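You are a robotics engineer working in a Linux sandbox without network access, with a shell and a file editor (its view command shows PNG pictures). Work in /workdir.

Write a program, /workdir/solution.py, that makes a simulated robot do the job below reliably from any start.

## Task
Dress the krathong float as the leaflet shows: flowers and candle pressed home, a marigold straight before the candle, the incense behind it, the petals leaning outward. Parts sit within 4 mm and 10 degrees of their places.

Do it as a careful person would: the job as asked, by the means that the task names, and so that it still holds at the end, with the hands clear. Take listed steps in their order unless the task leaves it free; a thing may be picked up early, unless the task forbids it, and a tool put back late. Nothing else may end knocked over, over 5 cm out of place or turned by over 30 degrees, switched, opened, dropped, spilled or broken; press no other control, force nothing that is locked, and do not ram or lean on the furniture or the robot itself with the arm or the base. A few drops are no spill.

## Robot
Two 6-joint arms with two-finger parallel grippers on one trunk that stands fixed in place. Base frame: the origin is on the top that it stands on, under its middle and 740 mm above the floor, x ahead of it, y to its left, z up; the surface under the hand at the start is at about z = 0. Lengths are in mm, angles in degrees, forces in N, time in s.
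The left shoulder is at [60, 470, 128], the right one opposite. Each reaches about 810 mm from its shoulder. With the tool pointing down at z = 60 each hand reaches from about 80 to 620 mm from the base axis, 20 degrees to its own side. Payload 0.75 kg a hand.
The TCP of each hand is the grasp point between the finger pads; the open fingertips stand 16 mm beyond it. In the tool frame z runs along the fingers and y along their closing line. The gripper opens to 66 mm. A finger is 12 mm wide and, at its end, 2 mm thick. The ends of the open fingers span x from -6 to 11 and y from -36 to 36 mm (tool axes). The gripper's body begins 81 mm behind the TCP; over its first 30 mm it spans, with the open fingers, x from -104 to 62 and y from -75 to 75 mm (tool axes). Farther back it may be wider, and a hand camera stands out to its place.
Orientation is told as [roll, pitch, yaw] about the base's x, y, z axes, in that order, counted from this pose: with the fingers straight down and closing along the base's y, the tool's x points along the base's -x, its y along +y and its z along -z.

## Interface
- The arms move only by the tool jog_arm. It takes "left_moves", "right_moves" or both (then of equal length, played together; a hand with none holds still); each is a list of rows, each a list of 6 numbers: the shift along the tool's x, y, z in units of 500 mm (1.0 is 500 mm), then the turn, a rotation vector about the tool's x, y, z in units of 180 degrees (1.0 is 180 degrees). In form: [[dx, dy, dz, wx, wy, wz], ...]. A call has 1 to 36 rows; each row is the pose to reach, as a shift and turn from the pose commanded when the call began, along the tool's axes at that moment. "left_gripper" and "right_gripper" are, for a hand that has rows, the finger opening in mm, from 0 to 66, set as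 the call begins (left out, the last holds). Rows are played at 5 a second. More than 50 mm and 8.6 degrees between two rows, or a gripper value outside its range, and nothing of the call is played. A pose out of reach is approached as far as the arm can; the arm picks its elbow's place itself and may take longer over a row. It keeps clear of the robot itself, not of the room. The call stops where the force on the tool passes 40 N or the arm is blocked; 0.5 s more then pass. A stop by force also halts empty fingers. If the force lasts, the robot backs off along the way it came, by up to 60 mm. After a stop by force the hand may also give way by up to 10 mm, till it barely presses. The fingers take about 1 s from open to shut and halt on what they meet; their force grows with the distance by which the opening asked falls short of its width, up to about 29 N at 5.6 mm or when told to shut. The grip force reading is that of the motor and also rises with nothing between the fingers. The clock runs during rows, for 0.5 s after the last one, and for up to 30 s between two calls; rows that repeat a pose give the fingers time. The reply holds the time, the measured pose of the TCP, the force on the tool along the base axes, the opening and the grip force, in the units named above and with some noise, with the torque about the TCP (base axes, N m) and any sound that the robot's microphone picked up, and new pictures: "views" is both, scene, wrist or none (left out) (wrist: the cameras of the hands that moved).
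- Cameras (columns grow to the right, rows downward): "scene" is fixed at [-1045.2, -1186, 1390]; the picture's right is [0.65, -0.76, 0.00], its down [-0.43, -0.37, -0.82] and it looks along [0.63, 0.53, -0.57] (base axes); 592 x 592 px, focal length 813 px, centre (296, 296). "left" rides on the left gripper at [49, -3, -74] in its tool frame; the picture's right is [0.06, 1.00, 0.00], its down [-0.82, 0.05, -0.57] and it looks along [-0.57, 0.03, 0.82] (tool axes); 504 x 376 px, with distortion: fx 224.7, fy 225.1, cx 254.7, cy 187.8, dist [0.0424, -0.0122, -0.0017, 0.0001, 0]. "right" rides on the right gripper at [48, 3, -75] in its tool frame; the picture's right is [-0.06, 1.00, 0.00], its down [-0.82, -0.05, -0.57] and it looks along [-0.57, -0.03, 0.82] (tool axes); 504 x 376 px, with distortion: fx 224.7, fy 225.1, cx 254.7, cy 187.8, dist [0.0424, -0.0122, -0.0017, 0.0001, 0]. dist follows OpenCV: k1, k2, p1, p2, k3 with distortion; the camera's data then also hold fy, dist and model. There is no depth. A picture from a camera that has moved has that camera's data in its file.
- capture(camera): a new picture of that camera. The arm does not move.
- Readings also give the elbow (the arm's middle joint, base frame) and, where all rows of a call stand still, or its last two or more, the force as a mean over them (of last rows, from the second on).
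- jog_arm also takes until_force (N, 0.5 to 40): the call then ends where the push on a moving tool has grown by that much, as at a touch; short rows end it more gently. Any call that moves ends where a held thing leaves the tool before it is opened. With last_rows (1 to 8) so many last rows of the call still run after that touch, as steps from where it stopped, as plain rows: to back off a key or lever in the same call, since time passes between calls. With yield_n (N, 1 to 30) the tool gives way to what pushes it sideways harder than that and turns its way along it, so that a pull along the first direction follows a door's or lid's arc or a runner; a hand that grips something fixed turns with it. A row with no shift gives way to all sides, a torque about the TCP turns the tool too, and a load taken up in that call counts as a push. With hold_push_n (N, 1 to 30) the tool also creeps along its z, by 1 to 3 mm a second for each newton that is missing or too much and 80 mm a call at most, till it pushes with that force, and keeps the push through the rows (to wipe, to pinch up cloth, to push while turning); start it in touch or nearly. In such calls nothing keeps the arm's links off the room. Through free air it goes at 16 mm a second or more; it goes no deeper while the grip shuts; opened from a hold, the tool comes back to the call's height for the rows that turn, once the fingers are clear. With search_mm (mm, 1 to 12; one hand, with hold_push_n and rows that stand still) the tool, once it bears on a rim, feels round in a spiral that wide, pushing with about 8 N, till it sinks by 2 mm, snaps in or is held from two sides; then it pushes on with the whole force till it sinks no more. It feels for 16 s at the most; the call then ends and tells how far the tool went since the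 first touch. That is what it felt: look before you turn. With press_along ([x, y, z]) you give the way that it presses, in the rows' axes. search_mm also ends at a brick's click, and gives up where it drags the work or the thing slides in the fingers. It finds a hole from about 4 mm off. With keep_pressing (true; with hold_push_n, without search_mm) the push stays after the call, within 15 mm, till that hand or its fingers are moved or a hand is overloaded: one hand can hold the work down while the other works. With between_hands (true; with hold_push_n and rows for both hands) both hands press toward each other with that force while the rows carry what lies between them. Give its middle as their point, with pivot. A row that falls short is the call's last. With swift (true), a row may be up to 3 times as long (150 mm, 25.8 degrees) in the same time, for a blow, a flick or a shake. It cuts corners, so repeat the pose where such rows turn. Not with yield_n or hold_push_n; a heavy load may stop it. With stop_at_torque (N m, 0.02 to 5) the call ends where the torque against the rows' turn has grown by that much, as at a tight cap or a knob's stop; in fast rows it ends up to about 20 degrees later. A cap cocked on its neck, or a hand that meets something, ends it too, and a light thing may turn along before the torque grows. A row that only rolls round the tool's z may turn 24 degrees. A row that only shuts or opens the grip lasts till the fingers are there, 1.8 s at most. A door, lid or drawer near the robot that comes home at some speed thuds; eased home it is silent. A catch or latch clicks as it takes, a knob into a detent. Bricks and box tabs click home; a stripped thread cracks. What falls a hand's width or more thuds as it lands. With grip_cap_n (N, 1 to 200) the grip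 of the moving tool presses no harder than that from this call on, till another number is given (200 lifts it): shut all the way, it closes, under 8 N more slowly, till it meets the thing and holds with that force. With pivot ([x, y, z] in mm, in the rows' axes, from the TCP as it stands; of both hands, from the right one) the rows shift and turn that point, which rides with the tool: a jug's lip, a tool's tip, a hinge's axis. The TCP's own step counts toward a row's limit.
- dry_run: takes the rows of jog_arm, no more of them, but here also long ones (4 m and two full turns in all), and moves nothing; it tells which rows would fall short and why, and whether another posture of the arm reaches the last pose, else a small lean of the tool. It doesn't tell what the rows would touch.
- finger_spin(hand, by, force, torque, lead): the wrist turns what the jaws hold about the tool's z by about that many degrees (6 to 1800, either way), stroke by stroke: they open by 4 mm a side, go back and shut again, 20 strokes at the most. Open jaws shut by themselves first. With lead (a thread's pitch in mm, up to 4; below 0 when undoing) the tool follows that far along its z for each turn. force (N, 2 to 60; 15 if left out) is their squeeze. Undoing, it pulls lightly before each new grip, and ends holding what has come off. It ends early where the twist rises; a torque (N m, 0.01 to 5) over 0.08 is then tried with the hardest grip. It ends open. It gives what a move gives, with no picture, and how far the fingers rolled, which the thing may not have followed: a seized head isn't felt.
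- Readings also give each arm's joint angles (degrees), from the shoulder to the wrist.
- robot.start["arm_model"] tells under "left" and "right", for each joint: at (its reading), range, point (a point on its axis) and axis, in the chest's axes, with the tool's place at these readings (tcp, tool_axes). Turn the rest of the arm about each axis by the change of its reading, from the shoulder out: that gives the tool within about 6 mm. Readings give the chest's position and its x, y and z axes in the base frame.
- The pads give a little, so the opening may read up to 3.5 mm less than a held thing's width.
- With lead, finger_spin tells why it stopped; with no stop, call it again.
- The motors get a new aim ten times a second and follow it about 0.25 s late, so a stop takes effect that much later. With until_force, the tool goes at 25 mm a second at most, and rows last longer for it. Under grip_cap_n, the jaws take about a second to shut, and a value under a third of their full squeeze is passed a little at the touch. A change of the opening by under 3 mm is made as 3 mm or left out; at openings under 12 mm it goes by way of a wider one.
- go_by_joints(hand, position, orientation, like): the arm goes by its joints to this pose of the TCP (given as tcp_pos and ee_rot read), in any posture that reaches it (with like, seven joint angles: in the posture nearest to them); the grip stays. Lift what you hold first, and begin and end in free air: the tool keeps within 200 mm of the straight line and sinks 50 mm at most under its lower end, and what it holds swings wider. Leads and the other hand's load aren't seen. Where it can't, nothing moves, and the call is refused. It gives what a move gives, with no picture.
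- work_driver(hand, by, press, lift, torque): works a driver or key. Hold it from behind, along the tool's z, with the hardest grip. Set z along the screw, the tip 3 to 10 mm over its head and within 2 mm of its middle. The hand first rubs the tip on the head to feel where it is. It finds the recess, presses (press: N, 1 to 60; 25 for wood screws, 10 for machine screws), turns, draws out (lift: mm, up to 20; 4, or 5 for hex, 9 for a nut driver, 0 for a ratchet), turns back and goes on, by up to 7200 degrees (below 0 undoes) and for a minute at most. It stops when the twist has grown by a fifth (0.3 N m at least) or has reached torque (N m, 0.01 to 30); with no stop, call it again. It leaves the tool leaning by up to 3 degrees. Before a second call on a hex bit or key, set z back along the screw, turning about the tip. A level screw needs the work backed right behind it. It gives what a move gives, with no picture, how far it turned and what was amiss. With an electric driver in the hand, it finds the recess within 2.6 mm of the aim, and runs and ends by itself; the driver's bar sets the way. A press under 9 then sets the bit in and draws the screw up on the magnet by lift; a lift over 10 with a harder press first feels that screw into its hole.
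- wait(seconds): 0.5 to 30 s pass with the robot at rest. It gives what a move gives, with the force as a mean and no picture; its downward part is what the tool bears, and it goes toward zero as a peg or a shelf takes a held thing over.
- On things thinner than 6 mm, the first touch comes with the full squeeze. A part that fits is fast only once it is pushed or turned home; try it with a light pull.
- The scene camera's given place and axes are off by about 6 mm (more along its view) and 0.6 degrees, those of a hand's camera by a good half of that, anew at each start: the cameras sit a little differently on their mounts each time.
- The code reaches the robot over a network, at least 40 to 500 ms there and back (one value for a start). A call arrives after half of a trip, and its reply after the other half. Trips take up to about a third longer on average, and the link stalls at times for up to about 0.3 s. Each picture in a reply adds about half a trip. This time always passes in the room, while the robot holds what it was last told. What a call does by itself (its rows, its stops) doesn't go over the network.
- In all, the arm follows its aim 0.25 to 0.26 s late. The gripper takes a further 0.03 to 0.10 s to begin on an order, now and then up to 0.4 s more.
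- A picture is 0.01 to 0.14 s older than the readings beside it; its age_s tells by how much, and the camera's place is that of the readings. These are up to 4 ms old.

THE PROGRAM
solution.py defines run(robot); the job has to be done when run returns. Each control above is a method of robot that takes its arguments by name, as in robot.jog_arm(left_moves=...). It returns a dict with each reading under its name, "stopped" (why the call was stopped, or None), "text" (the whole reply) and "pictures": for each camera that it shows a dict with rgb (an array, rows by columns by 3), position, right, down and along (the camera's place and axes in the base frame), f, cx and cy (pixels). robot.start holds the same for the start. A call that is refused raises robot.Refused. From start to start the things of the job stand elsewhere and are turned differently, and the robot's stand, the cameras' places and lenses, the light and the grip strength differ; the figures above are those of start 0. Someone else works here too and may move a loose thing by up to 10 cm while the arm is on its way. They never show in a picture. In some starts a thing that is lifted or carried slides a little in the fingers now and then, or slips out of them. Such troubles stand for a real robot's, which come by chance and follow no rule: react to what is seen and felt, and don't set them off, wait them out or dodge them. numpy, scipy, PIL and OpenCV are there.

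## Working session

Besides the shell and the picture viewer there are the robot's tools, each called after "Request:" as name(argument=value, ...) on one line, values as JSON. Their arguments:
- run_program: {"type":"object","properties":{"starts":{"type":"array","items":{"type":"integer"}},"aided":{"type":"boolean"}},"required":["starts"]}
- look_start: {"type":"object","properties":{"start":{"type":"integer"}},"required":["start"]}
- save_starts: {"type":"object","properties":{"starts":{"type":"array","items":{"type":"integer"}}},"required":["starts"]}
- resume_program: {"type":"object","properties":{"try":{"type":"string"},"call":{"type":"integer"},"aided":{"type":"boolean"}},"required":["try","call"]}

Start 0 reads:
clock: 0.0
left_tcp_pos: [339.1, 98.8, 258.9]
left_ee_rot: [1.0, 0.8, -0.3]
left_contact_force: [1.4, -0.4, 0.1]
left_ft_torque: [-0.02, -0.04, 0.01]
left_width: 65.9
left_finger_force: 0.2
left_joint angles: [53.0, 25.1, 0.0, 48.6, 0.1, 107.7, 52.7]
left_elbow: [169.1, 325.0, 373.9]
right_tcp_pos: [310.2, -168.8, 254.6]
right_ee_rot: [-0.9, 0.7, 0.4]
right_contact_force: [0.1, 0.7, -0.3]
right_ft_torque: [0.06, 0.02, -0.03]
right_width: 65.9
right_finger_force: 0.0
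right_joint angles: [50.3, 7.4, 0.0, 75.6, 0.0, 98.2, 49.9]
right_elbow: [122.0, -395.0, 418.1]
chest position: [0.1, 0.1, 128.0]
chest axes: [[1.0, -0.0004, 0.0], [0.0004, 1.0, 0.0], [0.0, 0.0, 1.0]]
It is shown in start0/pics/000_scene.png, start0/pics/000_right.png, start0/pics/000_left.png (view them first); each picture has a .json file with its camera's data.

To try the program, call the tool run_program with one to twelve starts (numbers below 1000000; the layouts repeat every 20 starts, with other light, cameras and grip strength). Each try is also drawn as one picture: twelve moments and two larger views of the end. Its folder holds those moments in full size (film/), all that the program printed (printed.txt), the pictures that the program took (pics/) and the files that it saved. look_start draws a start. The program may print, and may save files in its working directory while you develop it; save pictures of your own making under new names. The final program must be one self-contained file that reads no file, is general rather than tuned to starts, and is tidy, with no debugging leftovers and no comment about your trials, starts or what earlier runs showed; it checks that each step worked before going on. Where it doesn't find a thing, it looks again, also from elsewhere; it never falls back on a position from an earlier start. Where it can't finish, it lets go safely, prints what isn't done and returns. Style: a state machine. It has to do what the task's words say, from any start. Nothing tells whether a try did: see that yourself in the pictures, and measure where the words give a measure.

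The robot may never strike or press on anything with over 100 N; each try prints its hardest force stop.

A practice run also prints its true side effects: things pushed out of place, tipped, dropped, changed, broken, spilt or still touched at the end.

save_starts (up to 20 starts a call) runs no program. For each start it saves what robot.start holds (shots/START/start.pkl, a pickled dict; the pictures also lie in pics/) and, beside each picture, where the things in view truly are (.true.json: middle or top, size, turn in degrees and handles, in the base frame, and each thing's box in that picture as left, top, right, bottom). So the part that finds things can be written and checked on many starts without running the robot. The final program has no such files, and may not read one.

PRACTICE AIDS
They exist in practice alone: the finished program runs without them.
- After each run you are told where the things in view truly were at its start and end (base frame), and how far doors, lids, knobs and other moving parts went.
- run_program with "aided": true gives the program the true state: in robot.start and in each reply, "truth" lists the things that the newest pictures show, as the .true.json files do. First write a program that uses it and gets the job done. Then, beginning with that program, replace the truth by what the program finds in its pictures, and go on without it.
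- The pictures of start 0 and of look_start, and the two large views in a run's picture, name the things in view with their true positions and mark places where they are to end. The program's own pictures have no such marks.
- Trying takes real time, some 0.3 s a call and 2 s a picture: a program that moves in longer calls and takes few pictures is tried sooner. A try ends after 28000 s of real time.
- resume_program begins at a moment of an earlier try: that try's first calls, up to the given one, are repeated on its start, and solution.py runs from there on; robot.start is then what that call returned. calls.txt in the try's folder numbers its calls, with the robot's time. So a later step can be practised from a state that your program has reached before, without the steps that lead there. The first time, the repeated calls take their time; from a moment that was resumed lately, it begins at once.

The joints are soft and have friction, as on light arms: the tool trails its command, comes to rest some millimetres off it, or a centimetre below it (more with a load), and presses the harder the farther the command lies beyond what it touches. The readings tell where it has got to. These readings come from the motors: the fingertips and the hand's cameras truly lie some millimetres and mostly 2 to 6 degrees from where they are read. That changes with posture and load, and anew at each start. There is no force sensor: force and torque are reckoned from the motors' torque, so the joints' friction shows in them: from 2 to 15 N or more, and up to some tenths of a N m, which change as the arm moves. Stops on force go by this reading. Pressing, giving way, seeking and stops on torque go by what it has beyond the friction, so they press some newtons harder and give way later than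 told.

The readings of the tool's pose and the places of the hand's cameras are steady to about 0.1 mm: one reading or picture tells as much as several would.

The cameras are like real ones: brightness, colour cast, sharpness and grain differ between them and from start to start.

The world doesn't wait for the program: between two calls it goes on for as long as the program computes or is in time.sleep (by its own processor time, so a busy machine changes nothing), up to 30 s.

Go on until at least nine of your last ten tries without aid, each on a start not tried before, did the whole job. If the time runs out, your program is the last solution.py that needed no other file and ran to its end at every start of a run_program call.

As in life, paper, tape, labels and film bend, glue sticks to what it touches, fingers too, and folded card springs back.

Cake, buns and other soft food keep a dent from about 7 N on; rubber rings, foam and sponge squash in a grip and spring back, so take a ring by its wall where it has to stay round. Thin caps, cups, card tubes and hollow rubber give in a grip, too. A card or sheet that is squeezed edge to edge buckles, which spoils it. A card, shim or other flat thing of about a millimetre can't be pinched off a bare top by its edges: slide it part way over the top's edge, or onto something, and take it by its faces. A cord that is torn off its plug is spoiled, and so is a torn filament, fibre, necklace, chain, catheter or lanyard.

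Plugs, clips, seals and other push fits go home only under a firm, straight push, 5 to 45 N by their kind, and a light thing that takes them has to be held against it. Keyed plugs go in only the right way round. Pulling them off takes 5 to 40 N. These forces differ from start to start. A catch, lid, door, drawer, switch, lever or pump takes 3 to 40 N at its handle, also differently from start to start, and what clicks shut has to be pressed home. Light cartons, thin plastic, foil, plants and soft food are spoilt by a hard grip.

```bash
cd /workdir; ls -laR . | head -50; cat start0/pics/*.json; nproc; free -g; python3 -V; python3 -c "import cv2, numpy, scipy; print(cv2.__version__, numpy.__version__, scipy.__version__)"
```

```text
.:
total 16
drwxr-xr-x  4 agent agent 4096 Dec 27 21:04 .
drwxr-xr-x 22 root  root  4096 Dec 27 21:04 ..
drwxr-xr-x  2 agent agent 4096 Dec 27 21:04 pics
drwxr-xr-x  3 agent agent 4096 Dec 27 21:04 start0

./pics:
total 8
drwxr-xr-x 2 agent agent 4096 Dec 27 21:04 .
drwxr-xr-x 4 agent agent 4096 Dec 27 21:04 ..

./start0:
total 12
drwxr-xr-x 3 agent agent 4096 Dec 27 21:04 .
drwxr-xr-x 4 agent agent 4096 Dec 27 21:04 ..
drwxr-xr-x 2 agent agent 4096 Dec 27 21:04 pics

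./start0/pics:
total 1100
drwxr-xr-x 2 agent agent   4096 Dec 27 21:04 .
drwxr-xr-x 3 agent agent   4096 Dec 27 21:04 ..
-rw-r--r-- 1 agent agent    272 Jan  1  1970 000_left.json
-rw-r--r-- 1 agent agent 245789 Jan  1  1970 000_left.png
-rw-r--r-- 1 agent agent    276 Jan  1  1970 000_right.json
-rw-r--r-- 1 agent agent 304002 Jan  1  1970 000_right.png
-rw-r--r-- 1 agent agent    200 Jan  1  1970 000_scene.json
-rw-r--r-- 1 agent agent 546142 Jan  1  1970 000_scene.png
{"position": [291.9, 94.8, 333.3], "right": [-0.0542, 0.9984, 0.0175], "down": [0.8249, 0.0349, 0.5642], "along": [0.5626, 0.045, -0.8255], "f": 224.7, "cx": 254.7, "cy": 187.8, "fy": 225.1, "dist": [0.0424, -0.0122, -0.0017, 0.0001, 0], "model": "radial", "age_s": 0.028}{"position": [263.5, -165.1, 329.6], "right": [0.0528, 0.9985, -0.0175], "down": [0.8241, -0.0337, 0.5655], "along": [0.564, -0.0442, -0.8245], "f": 224.7, "cx": 254.7, "cy": 187.8, "fy": 225.1, "dist": [0.0424, -0.0122, -0.0017, 0.0001, 0], "model": "radial", "age_s": 0.045}{"position": [-1045.2, -1186.0, 1390.0], "right": [0.6471, -0.7624, 0.0], "down": [-0.4339, -0.3682, -0.8223], "along": [0.6269, 0.5321, -0.5691], "f": 813.3, "cx": 296.0, "cy": 296.0, "age_s": 0.096}2
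               total        used        free      shared  buff/cache   available
Mem:               3           0           3           0           0           3
Swap:              0           0           0
Python 3.13.15
4.12.0 2.3.5 1.16.1
```

View /workdir/start0/pics/000_scene.png

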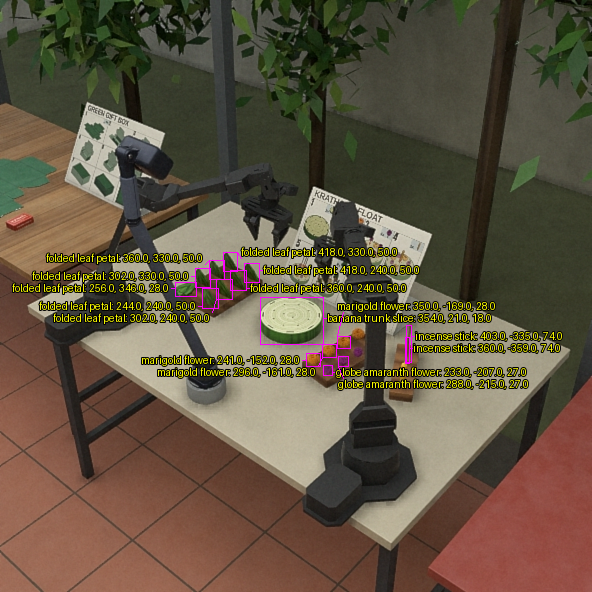

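View /workdir/start0/pics/000_right.png

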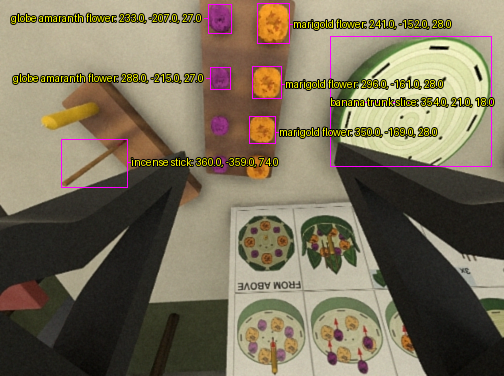

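View /workdir/start0/pics/000_left.png

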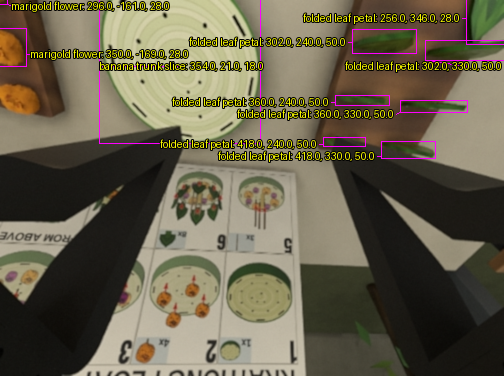

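Request:
save_starts(starts=[0,1,2,3,4,5,6,7,8,9,10,11,12,13,14,15,16,17,18,19])

```text
shots/0: start.pkl, pics/000_scene.true.json, pics/000_right.true.json, pics/000_left.true.json
shots/1: start.pkl, pics/000_scene.true.json, pics/000_right.true.json, pics/000_left.true.json
shots/2: start.pkl, pics/000_scene.true.json, pics/000_right.true.json, pics/000_left.true.json
shots/3: start.pkl, pics/000_scene.true.json, pics/000_right.true.json, pics/000_left.true.json
shots/4: start.pkl, pics/000_scene.true.json, pics/000_right.true.json, pics/000_left.true.json
shots/5: start.pkl, pics/000_scene.true.json, pics/000_right.true.json, pics/000_left.true.json
shots/6: start.pkl, pics/000_scene.true.json, pics/000_right.true.json, pics/000_left.true.json
shots/7: start.pkl, pics/000_scene.true.json, pics/000_right.true.json, pics/000_left.true.json
shots/8: start.pkl, pics/000_scene.true.json, pics/000_right.true.json, pics/000_left.true.json
shots/9: start.pkl, pics/000_scene.true.json, pics/000_right.true.json, pics/000_left.true.json
shots/10: start.pkl, pics/000_scene.true.json, pics/000_right.true.json, pics/000_left.true.json
shots/11: start.pkl, pics/000_scene.true.json, pics/000_right.true.json, pics/000_left.true.json
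shots/12: start.pkl, pics/000_scene.true.json, pics/000_right.true.json, pics/000_left.true.json
shots/13: start.pkl, pics/000_scene.true.json, pics/000_right.true.json, pics/000_left.true.json
shots/14: start.pkl, pics/000_scene.true.json, pics/000_right.true.json, pics/000_left.true.json
shots/15: start.pkl, pics/000_scene.true.json, pics/000_right.true.json, pics/000_left.true.json
shots/16: start.pkl, pics/000_scene.true.json, pics/000_right.true.json, pics/000_left.true.json
shots/17: start.pkl, pics/000_scene.true.json, pics/000_right.true.json, pics/000_left.true.json
shots/18: start.pkl, pics/000_scene.true.json, pics/000_right.true.json, pics/000_left.true.json
shots/19: start.pkl, pics/000_scene.true.json, pics/000_right.true.json, pics/000_left.true.json
```

Request:
look_start(start=1)

```text
clock: 0.0
left_tcp_pos: [308.2, 174.5, 247.6]
left_ee_rot: [0.9, 0.7, -0.3]
left_contact_force: [0.3, 0.6, -0.1]
left_ft_torque: [0.0, -0.01, -0.01]
left_width: 65.9
left_finger_force: 0.1
left_joint angles: [50.0, 6.1, 0.0, 78.7, 0.0, 96.4, 49.7]
left_elbow: [119.0, 400.0, 420.0]
right_tcp_pos: [341.1, -86.0, 220.6]
right_ee_rot: [-1.0, 0.7, 0.4]
right_contact_force: [-0.9, -0.7, 0.0]
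right_ft_torque: [-0.01, -0.02, 0.02]
right_width: 65.9
right_finger_force: 0.0
right_joint angles: [53.8, 25.8, 0.0, 55.0, 0.0, 100.5, 53.3]
right_elbow: [169.2, -321.1, 371.8]
chest position: [0.0, -0.0, 128.1]
chest axes: [[1.0, -0.0004, 0.0], [0.0004, 1.0, 0.0], [0.0, 0.0, 1.0]]
pictures: runs/002_start1/pics/000_scene.png, runs/002_start1/pics/000_right.png, runs/002_start1/pics/000_left.png
```

```bash
cd /workdir; ls -R shots/0 runs; cat shots/0/pics/000_scene.true.json; echo; cat shots/0/pics/000_right.true.json; echo; python3 -c "
import pickle
d=pickle.load(open('shots/0/start.pkl','rb'))
for k,v in d.items():
    if k=='pictures':
        for c,p in v.items():
            print(c,{a:(b if a!='rgb' else b.shape) for a,b in p.items()})
    else: print(k,v)
"
```

```text
runs:
002_start1

runs/002_start1:
pics

runs/002_start1/pics:
000_left.json
000_left.png
000_right.json
000_right.png
000_scene.json
000_scene.png

shots/0:
pics
start.pkl

shots/0/pics:
000_left.json
000_left.png
000_left.true.json
000_right.json
000_right.png
000_right.true.json
000_scene.json
000_scene.png
000_scene.true.json
{"time_s": 0.0, "things": [{"name": "banana trunk slice", "centre": [354.0, 21.0, 18.0], "size": [178.0, 178.0, 36.0], "yaw": -28.0, "tilt": 0, "foot_top_z": [0.0, 36.0], "box": [260, 297, 323, 344]}, {"name": "folded leaf petal", "centre": [256.0, 346.0, 28.0], "size": [52.0, 19.0, 84.0], "yaw": 93.0, "tilt": 79, "foot_top_z": [11.0, 46.0], "box": [175, 282, 196, 296]}, {"name": "folded leaf petal", "centre": [244.0, 240.0, 50.0], "size": [52.0, 19.0, 84.0], "yaw": -90.0, "tilt": 3, "foot_top_z": [8.0, 92.0], "box": [202, 288, 218, 308]}, {"name": "folded leaf petal", "centre": [302.0, 330.0, 50.0], "size": [52.0, 19.0, 84.0], "yaw": -90.0, "tilt": 3, "foot_top_z": [8.0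, 92.0], "box": [195, 268, 210, 287]}, {"name": "folded leaf petal", "centre": [302.0, 240.0, 50.0], "size": [52.0, 19.0, 84.0], "yaw": -90.0, "tilt": 3, "foot_top_z": [8.0, 92.0], "box": [216, 279, 232, 299]}, {"name": "folded leaf petal", "centre": [360.0, 330.0, 50.0], "size": [52.0, 19.0, 84.0], "yaw": -90.0, "tilt": 3, "foot_top_z": [8.0, 92.0], "box": [209, 260, 224, 279]}, {"name": "folded leaf petal", "centre": [360.0, 240.0, 50.0], "size": [52.0, 19.0, 84.0], "yaw": -90.0, "tilt": 3, "foot_top_z": [8.0, 92.0], "box": [230, 270, 246, 290]}, {"name": "folded leaf petal", "centre": [418.0, 330.0, 50.0], "size": [52.0, 19.0, 84.0], "yaw": -90.0, "tilt": 3, "foot_top_z": [7.0, 92.0], "box": [223, 252, 237, 271]}, {"name": "folded leaf petal", "centre": [418.0, 240.0, 50.0], "size": [52.0, 19.0, 84.0], "yaw": -90.0, "tilt": 3, "foot_top_z": [7.0, 92.0], "box": [244, 263, 259, 282]}, {"name": "incense stick", "centre": [360.0, -359.0, 74.0], "size": [5.0, 5.0, 140.0], "yaw": -61.0, "tilt": 1, "foot_top_z": [4.0, 144.0], "box": [405, 337, 409, 363]}, {"name": "incense stick", "centre": [403.0, -335.0, 74.0], "size": [5.0, 5.0, 140.0], "yaw": -61.0, "tilt": 1, "foot_top_z": [4.0, 144.0], "box": [406, 325, 411, 362]}, {"name": "marigold flower", "centre": [241.0, -152.0, 28.0], "size": [32.0, 32.0, 44.0], "yaw": -98.0, "tilt": 0, "foot_top_z": [6.0, 50.0], "box": [306, 353, 320, 366]}, {"name": "globe amaranth flower", "centre": [233.0, -207.0, 27.0], "size": [22.0, 22.0, 42.0], "yaw": -98.0, "tilt": 0, "foot_top_z": [6.0, 48.0], "box": [323, 365, 332, 375]}, {"name": "marigold flower", "centre": [296.0, -161.0, 28.0], "size": [32.0, 32.0, 44.0], "yaw": -98.0, "tilt": 0, "foot_top_z": [6.0, 50.0], "box": [322, 344, 336, 357]}, {"name": "globe amaranth flower", "centre": [288.0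, -215.0, 27.0], "size": [22.0, 22.0, 42.0], "yaw": -98.0, "tilt": 0, "foot_top_z": [6.0, 48.0], "box": [338, 356, 348, 366]}, {"name": "marigold flower", "centre": [350.0, -169.0, 28.0], "size": [32.0, 32.0, 44.0], "yaw": -98.0, "tilt": 0, "foot_top_z": [6.0, 50.0], "box": [337, 336, 350, 348]}]}
{"time_s": 0.0, "things": [{"name": "banana trunk slice", "centre": [354.0, 21.0, 18.0], "size": [178.0, 178.0, 36.0], "yaw": -28.0, "tilt": 0, "foot_top_z": [0.0, 36.0], "box": [330, 36, 491, 166]}, {"name": "folded leaf petal", "centre": [256.0, 346.0, 28.0], "size": [52.0, 19.0, 84.0], "yaw": 93.0, "tilt": 79, "foot_top_z": [11.0, 46.0]}, {"name": "folded leaf petal", "centre": [244.0, 240.0, 50.0], "size": [52.0, 19.0, 84.0], "yaw": -90.0, "tilt": 3, "foot_top_z": [8.0, 92.0]}, {"name": "folded leaf petal", "centre": [302.0, 330.0, 50.0], "size": [52.0, 19.0, 84.0], "yaw": -90.0, "tilt": 3, "foot_top_z": [8.0, 92.0]}, {"name": "folded leaf petal", "centre": [302.0, 240.0, 50.0], "size": [52.0, 19.0, 84.0], "yaw": -90.0, "tilt": 3, "foot_top_z": [8.0, 92.0]}, {"name": "folded leaf petal", "centre": [360.0, 330.0, 50.0], "size": [52.0, 19.0, 84.0], "yaw": -90.0, "tilt": 3, "foot_top_z": [8.0, 92.0]}, {"name": "folded leaf petal", "centre": [360.0, 240.0, 50.0], "size": [52.0, 19.0, 84.0], "yaw": -90.0, "tilt": 3, "foot_top_z": [8.0, 92.0]}, {"name": "folded leaf petal", "centre": [418.0, 330.0, 50.0], "size": [52.0, 19.0, 84.0], "yaw": -90.0, "tilt": 3, "foot_top_z": [7.0, 92.0]}, {"name": "folded leaf petal", "centre": [418.0, 240.0, 50.0], "size": [52.0, 19.0, 84.0], "yaw": -90.0, "tilt": 3, "foot_top_z": [7.0, 92.0]}, {"name": "incense stick", "centre": [360.0, -359.0, 74.0], "size": [5.0, 5.0, 140.0], "yaw": -61.0, "tilt": 1, "foot_top_z": [4.0, 144.0], "box": [61, 139, 127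, 187]}, {"name": "incense stick", "centre": [403.0, -335.0, 74.0], "size": [5.0, 5.0, 140.0], "yaw": -61.0, "tilt": 1, "foot_top_z": [4.0, 144.0]}, {"name": "marigold flower", "centre": [241.0, -152.0, 28.0], "size": [32.0, 32.0, 44.0], "yaw": -98.0, "tilt": 0, "foot_top_z": [6.0, 50.0], "box": [257, 3, 289, 43]}, {"name": "globe amaranth flower", "centre": [233.0, -207.0, 27.0], "size": [22.0, 22.0, 42.0], "yaw": -98.0, "tilt": 0, "foot_top_z": [6.0, 48.0], "box": [208, 4, 231, 33]}, {"name": "marigold flower", "centre": [296.0, -161.0, 28.0], "size": [32.0, 32.0, 44.0], "yaw": -98.0, "tilt": 0, "foot_top_z": [6.0, 50.0], "box": [252, 66, 281, 98]}, {"name": "globe amaranth flower", "centre": [288.0, -215.0, 27.0], "size": [22.0, 22.0, 42.0], "yaw": -98.0, "tilt": 0, "foot_top_z": [6.0, 48.0], "box": [210, 67, 230, 89]}, {"name": "marigold flower", "centre": [350.0, -169.0, 28.0], "size": [32.0, 32.0, 44.0], "yaw": -98.0, "tilt": 0, "foot_top_z": [6.0, 50.0], "box": [249, 116, 275, 143]}]}
stopped None
text clock: 0.0
left_tcp_pos: [339.1, 98.8, 258.9]
left_ee_rot: [1.0, 0.8, -0.3]
left_contact_force: [1.4, -0.4, 0.1]
left_ft_torque: [-0.02, -0.04, 0.01]
left_width: 65.9
left_finger_force: 0.2
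left_joint angles: [53.0, 25.1, 0.0, 48.6, 0.1, 107.7, 52.7]
left_elbow: [169.1, 325.0, 373.9]
right_tcp_pos: [310.2, -168.8, 254.6]
right_ee_rot: [-0.9, 0.7, 0.4]
right_contact_force: [0.1, 0.7, -0.3]
right_ft_torque: [0.06, 0.02, -0.03]
right_width: 65.9
right_finger_force: 0.0
right_joint angles: [50.3, 7.4, 0.0, 75.6, 0.0, 98.2, 49.9]
right_elbow: [122.0, -395.0, 418.1]
chest position: [0.1, 0.1, 128.0]
chest axes: [[1.0, -0.0004, 0.0], [0.0004, 1.0, 0.0], [0.0, 0.0, 1.0]]
clock 0.0
left_tcp_pos [339.1, 98.8, 258.9]
left_ee_rot [1.0, 0.8, -0.3]
left_contact_force [1.4, -0.4, 0.1]
left_ft_torque [-0.02, -0.04, 0.01]
left_width 65.9
left_finger_force 0.2
left_joint angles [53.0, 25.1, 0.0, 48.6, 0.1, 107.7, 52.7]
left_elbow [169.1, 325.0, 373.9]
right_tcp_pos [310.2, -168.8, 254.6]
right_ee_rot [-0.9, 0.7, 0.4]
right_contact_force [0.1, 0.7, -0.3]
right_ft_torque [0.06, 0.02, -0.03]
right_width 65.9
right_finger_force 0.0
right_joint angles [50.3, 7.4, 0.0, 75.6, 0.0, 98.2, 49.9]
right_elbow [122.0, -395.0, 418.1]
chest position [0.1, 0.1, 128.0]
chest axes [[1.0, -0.0004, 0.0], [0.0004, 1.0, 0.0], [0.0, 0.0, 1.0]]
scene {'position': array([-1045.2, -1186. ,  1390. ]), 'right': array([ 0.6471, -0.7624,  0.    ]), 'down': array([-0.4339, -0.3682, -0.8223]), 'along': array([ 0.6269,  0.5321, -0.5691]), 'f': 813.3, 'cx': 296.0, 'cy': 296.0, 'age_s': 0.096, 'rgb': (592, 592, 3)}
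right {'position': array([ 263.5, -165.1,  329.6]), 'right': array([ 0.0528,  0.9985, -0.0175]), 'down': array([ 0.8241, -0.0337,  0.5655]), 'along': array([ 0.564 , -0.0442, -0.8245]), 'f': 224.7, 'cx': 254.7, 'cy': 187.8, 'fy': 225.1, 'dist': array([ 0.0424, -0.0122, -0.0017,  0.0001,  0.    ]), 'model': 'radial', 'age_s': 0.045, 'rgb': (376, 504, 3)}
left {'position': array([291.9,  94.8, 333.3]), 'right': array([-0.0542,  0.9984,  0.0175]), 'down': array([0.8249, 0.0349, 0.5642]), 'along': array([ 0.5626,  0.045 , -0.8255]), 'f': 224.7, 'cx': 254.7, 'cy': 187.8, 'fy': 225.1, 'dist': array([ 0.0424, -0.0122, -0.0017,  0.0001,  0.    ]), 'model': 'radial', 'age_s': 0.028, 'rgb': (376, 504, 3)}
arm_model {'left': {'at': [53.02, 25.11, 0.0, 48.56, 0.06, 107.68, 52.67], 'range': [[-175.0, 175.0], [-104.0, 70.0], [0.0, 0.0], [2.0, 178.0], [-175.0, 175.0], [-105.0, 126.0], [-175.0, 175.0]], 'point': [[60.0, 470.0, -48.0], [60.0, 470.0, 0.0], [60.0, 470.0, 0.0], [169.0, 325.2, 246.4], [284.5, 171.9, 302.7], [342.2, 95.3, 330.8], [340.6, 97.2, 226.1]], 'axis': [[0.0, 0.0, -1.0], [0.7988, 0.6016, 0.0], [0.0, 0.0, 0.0], [0.7988, 0.6016, 0.0], [-0.5773, 0.7666, -0.2812], [0.799, 0.6014, -0.001], [0.015, -0.0182, 0.9997]], 'slides': [False, False, False, False, False, False, False], 'tcp': [339.3, 98.9, 131.1], 'tool_axes': [[-0.9999, 0.0054, 0.0143], [0.0057, 0.9998, 0.0182], [-0.0142, 0.0182, -0.9997]]}, 'right': {'at': [50.3, 7.44, 0.0, 75.59, 0.02, 98.16, 49.86], 'range': [[-175.0, 175.0], [-104.0, 70.0], [0.0, 0.0], [2.0, 178.0], [-175.0, 175.0], [-105.0, 126.0], [-175.0, 175.0]], 'point': [[60.0, -470.0, -48.0], [60.0, -470.0, 0.0], [60.0, -470.0, 0.0], [122.5, -394.7, 289.8], [249.3, -242.0, 314.1], [312.8, -165.6, 326.2], [311.3, -167.2, 221.5]], 'axis': [[0.0, 0.0, 1.0],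 [-0.7694, 0.6388, 0.0], [0.0, 0.0, 0.0], [-0.7694, 0.6388, 0.0], [0.6341, 0.7637, 0.1213], [-0.7694, 0.6388, 0.0004], [-0.0135, -0.0157, -0.9998]], 'slides': [False, False, False, False, False, False, False], 'tcp': [310.1, -168.7, 126.5], 'tool_axes': [[-0.9999, -0.0068, 0.0128], [-0.007, 0.9999, -0.0156], [-0.0127, -0.0157, -0.9998]]}}
```

View /workdir/runs/002_start1/pics/000_scene.png

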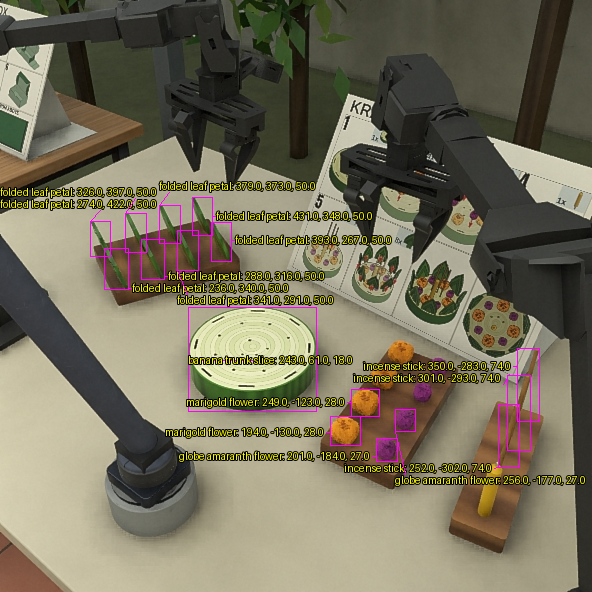

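```bash
cd /workdir; mkdir -p tmp; cat > tmp/mont.py <<'E'
import pickle, numpy as np, cv2
for k in range(0,20,4):
    ims=[]
    for s in range(k,k+4):
        d=pickle.load(open(f'shots/{s}/start.pkl','rb'))
        im=d['pictures']['scene']['rgb'][:,:,::-1].copy()
        im=cv2.resize(im,(592,592))
        cv2.putText(im,str(s),(5,30),0,1,(0,255,255),2)
        ims.append(im)
        p=d['pictures']['scene']
        print(s,p['position'],p['f'],p['rgb'].shape,d['left_tcp_pos'],d['right_tcp_pos'],d['chest position'], d['pictures']['left']['f'],d['pictures']['left']['dist'], d['pictures']['left']['rgb'].shape)
    cv2.imwrite(f'tmp/m{k//4}.jpg',np.vstack([np.hstack(ims[:2]),np.hstack(ims[2:])]))
E
python3 tmp/mont.py
```

```text
0 [-1045.2 -1186.   1390. ] 813.3 (592, 592, 3) [339.1, 98.8, 258.9] [310.2, -168.8, 254.6] [0.1, 0.1, 128.0] 224.7 [ 0.0424 -0.0122 -0.0017  0.0001  0.    ] (376, 504, 3)
1 [-296.2 -443.   677.4] 693.0 (592, 592, 3) [308.2, 174.5, 247.6] [341.1, -86.0, 220.6] [0.0, -0.0, 128.1] 224.7 [ 0.0424 -0.0122 -0.0017  0.0001  0.    ] (376, 504, 3)
2 [127.9 717.2 683.9] 574.8 (592, 592, 3) [309.7, 172.0, 261.6] [334.0, -108.1, 219.8] [-0.0, 0.1, 128.0] 224.7 [ 0.0424 -0.0122 -0.0017  0.0001  0.    ] (376, 504, 3)
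3 [-314.2  596.2  649.7] 548.8 (592, 592, 3) [333.1, 114.9, 220.7] [315.9, -155.7, 221.5] [0.0, 0.1, 128.1] 224.7 [ 0.0424 -0.0122 -0.0017  0.0001  0.    ] (376, 504, 3)
4 [-145.5 -662.3 1232.7] 720.8 (592, 592, 3) [290.6, 202.3, 290.2] [396.5, -471.1, 282.3] [0.0, -0.0, 128.1] 224.7 [ 0.0424 -0.0122 -0.0017  0.0001  0.    ] (376, 504, 3)
5 [ 71.2 -17.9 990.8] 532.5 (592, 592, 3) [345.4, 235.9, 255.8] [348.1, -49.0, 219.1] [0.0, -0.0, 128.0] 224.7 [ 0.0424 -0.0122 -0.0017  0.0001  0.    ] (376, 504, 3)
6 [-217.9  562.6  596.7] 628.1 (592, 592, 3) [332.0, 118.9, 220.7] [366.7, -198.9, 221.3] [0.1, 0.1, 128.0] 224.7 [ 0.0424 -0.0122 -0.0017  0.0001  0.    ] (376, 504, 3)
7 [ 90.8 529.6 871.3] 595.4 (592, 592, 3) [351.6, 226.3, 221.9] [334.5, -107.9, 220.7] [-0.1, -0.2, 128.0] 224.7 [ 0.0424 -0.0122 -0.0017  0.0001  0.    ] (376, 504, 3)
8 [-238.1 1126.4 1388.5] 813.3 (592, 592, 3) [416.6, 313.6, 221.7] [285.8, -19.8, 219.7] [-0.1, -0.2, 128.1] 224.7 [ 0.0424 -0.0122 -0.0017  0.0001  0.    ] (376, 504, 3)
9 [-601.5 -644.9  747. ] 813.3 (592, 592, 3) [344.1, 78.1, 220.3] [316.5, -154.7, 221.3] [-0.0, -0.1, 128.0] 224.7 [ 0.0424 -0.0122 -0.0017  0.0001  0.    ] (376, 504, 3)
10 [ 68.3 458.2 871.6] 588.2 (592, 592, 3) [347.4, 58.3, 219.7] [285.7, -208.4, 314.6] [0.2, 0.0, 128.0] 224.7 [ 0.0424 -0.0122 -0.0017  0.0001  0.    ] (376, 504, 3)
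11 [-1111.2 -1139.3  1371.3] 813.3 (592, 592, 3) [329.4, 127.0, 264.6] [325.0, -137.0, 269.0] [0.1, -0.0, 128.0] 224.7 [ 0.0424 -0.0122 -0.0017  0.0001  0.    ] (376, 504, 3)
12 [-262.4  894.9 1438. ] 813.3 (592, 592, 3) [432.8, 357.9, 221.5] [348.9, -38.8, 219.4] [0.0, 0.0, 128.0] 224.7 [ 0.0424 -0.0122 -0.0017  0.0001  0.    ] (376, 504, 3)
13 [-134.1  608.6  751.2] 656.3 (592, 592, 3) [339.3, 95.0, 220.3] [313.4, -161.1, 221.7] [0.1, -0.1, 128.0] 224.7 [ 0.0424 -0.0122 -0.0017  0.0001  0.    ] (376, 504, 3)
14 [-382.3  728.5 1006.2] 813.3 (592, 592, 3) [327.5, 260.8, 248.7] [283.2, -51.5, 266.7] [0.1, -0.1, 128.0] 224.7 [ 0.0424 -0.0122 -0.0017  0.0001  0.    ] (376, 504, 3)
15 [-203.8  458.1  852.9] 733.2 (592, 592, 3) [327.7, 332.3, 302.0] [287.7, 1.7, 219.5] [0.0, -0.2, 127.9] 224.7 [ 0.0424 -0.0122 -0.0017  0.0001  0.    ] (376, 504, 3)
16 [-710.7  987.2 1170.2] 813.3 (592, 592, 3) [328.4, 130.7, 244.4] [298.5, -189.0, 250.0] [-0.0, -0.1, 128.1] 224.7 [ 0.0424 -0.0122 -0.0017  0.0001  0.    ] (376, 504, 3)
17 [ -999.5 -1397.2  1227.2] 813.3 (592, 592, 3) [323.2, 141.5, 221.0] [316.4, -154.8, 221.5] [0.2, -0.0, 127.9] 224.7 [ 0.0424 -0.0122 -0.0017  0.0001  0.    ] (376, 504, 3)
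18 [-356.5 1208.1 1227.3] 813.3 (592, 592, 3) [355.2, 220.8, 221.9] [343.4, -77.8, 219.7] [-0.0, 0.2, 128.1] 224.7 [ 0.0424 -0.0122 -0.0017  0.0001  0.    ] (376, 504, 3)
19 [-305.2  978.8 1433.6] 813.3 (592, 592, 3) [322.4, 144.9, 274.3] [329.3, -124.2, 220.8] [0.1, -0.1, 128.0] 224.7 [ 0.0424 -0.0122 -0.0017  0.0001  0.    ] (376, 504, 3)
```

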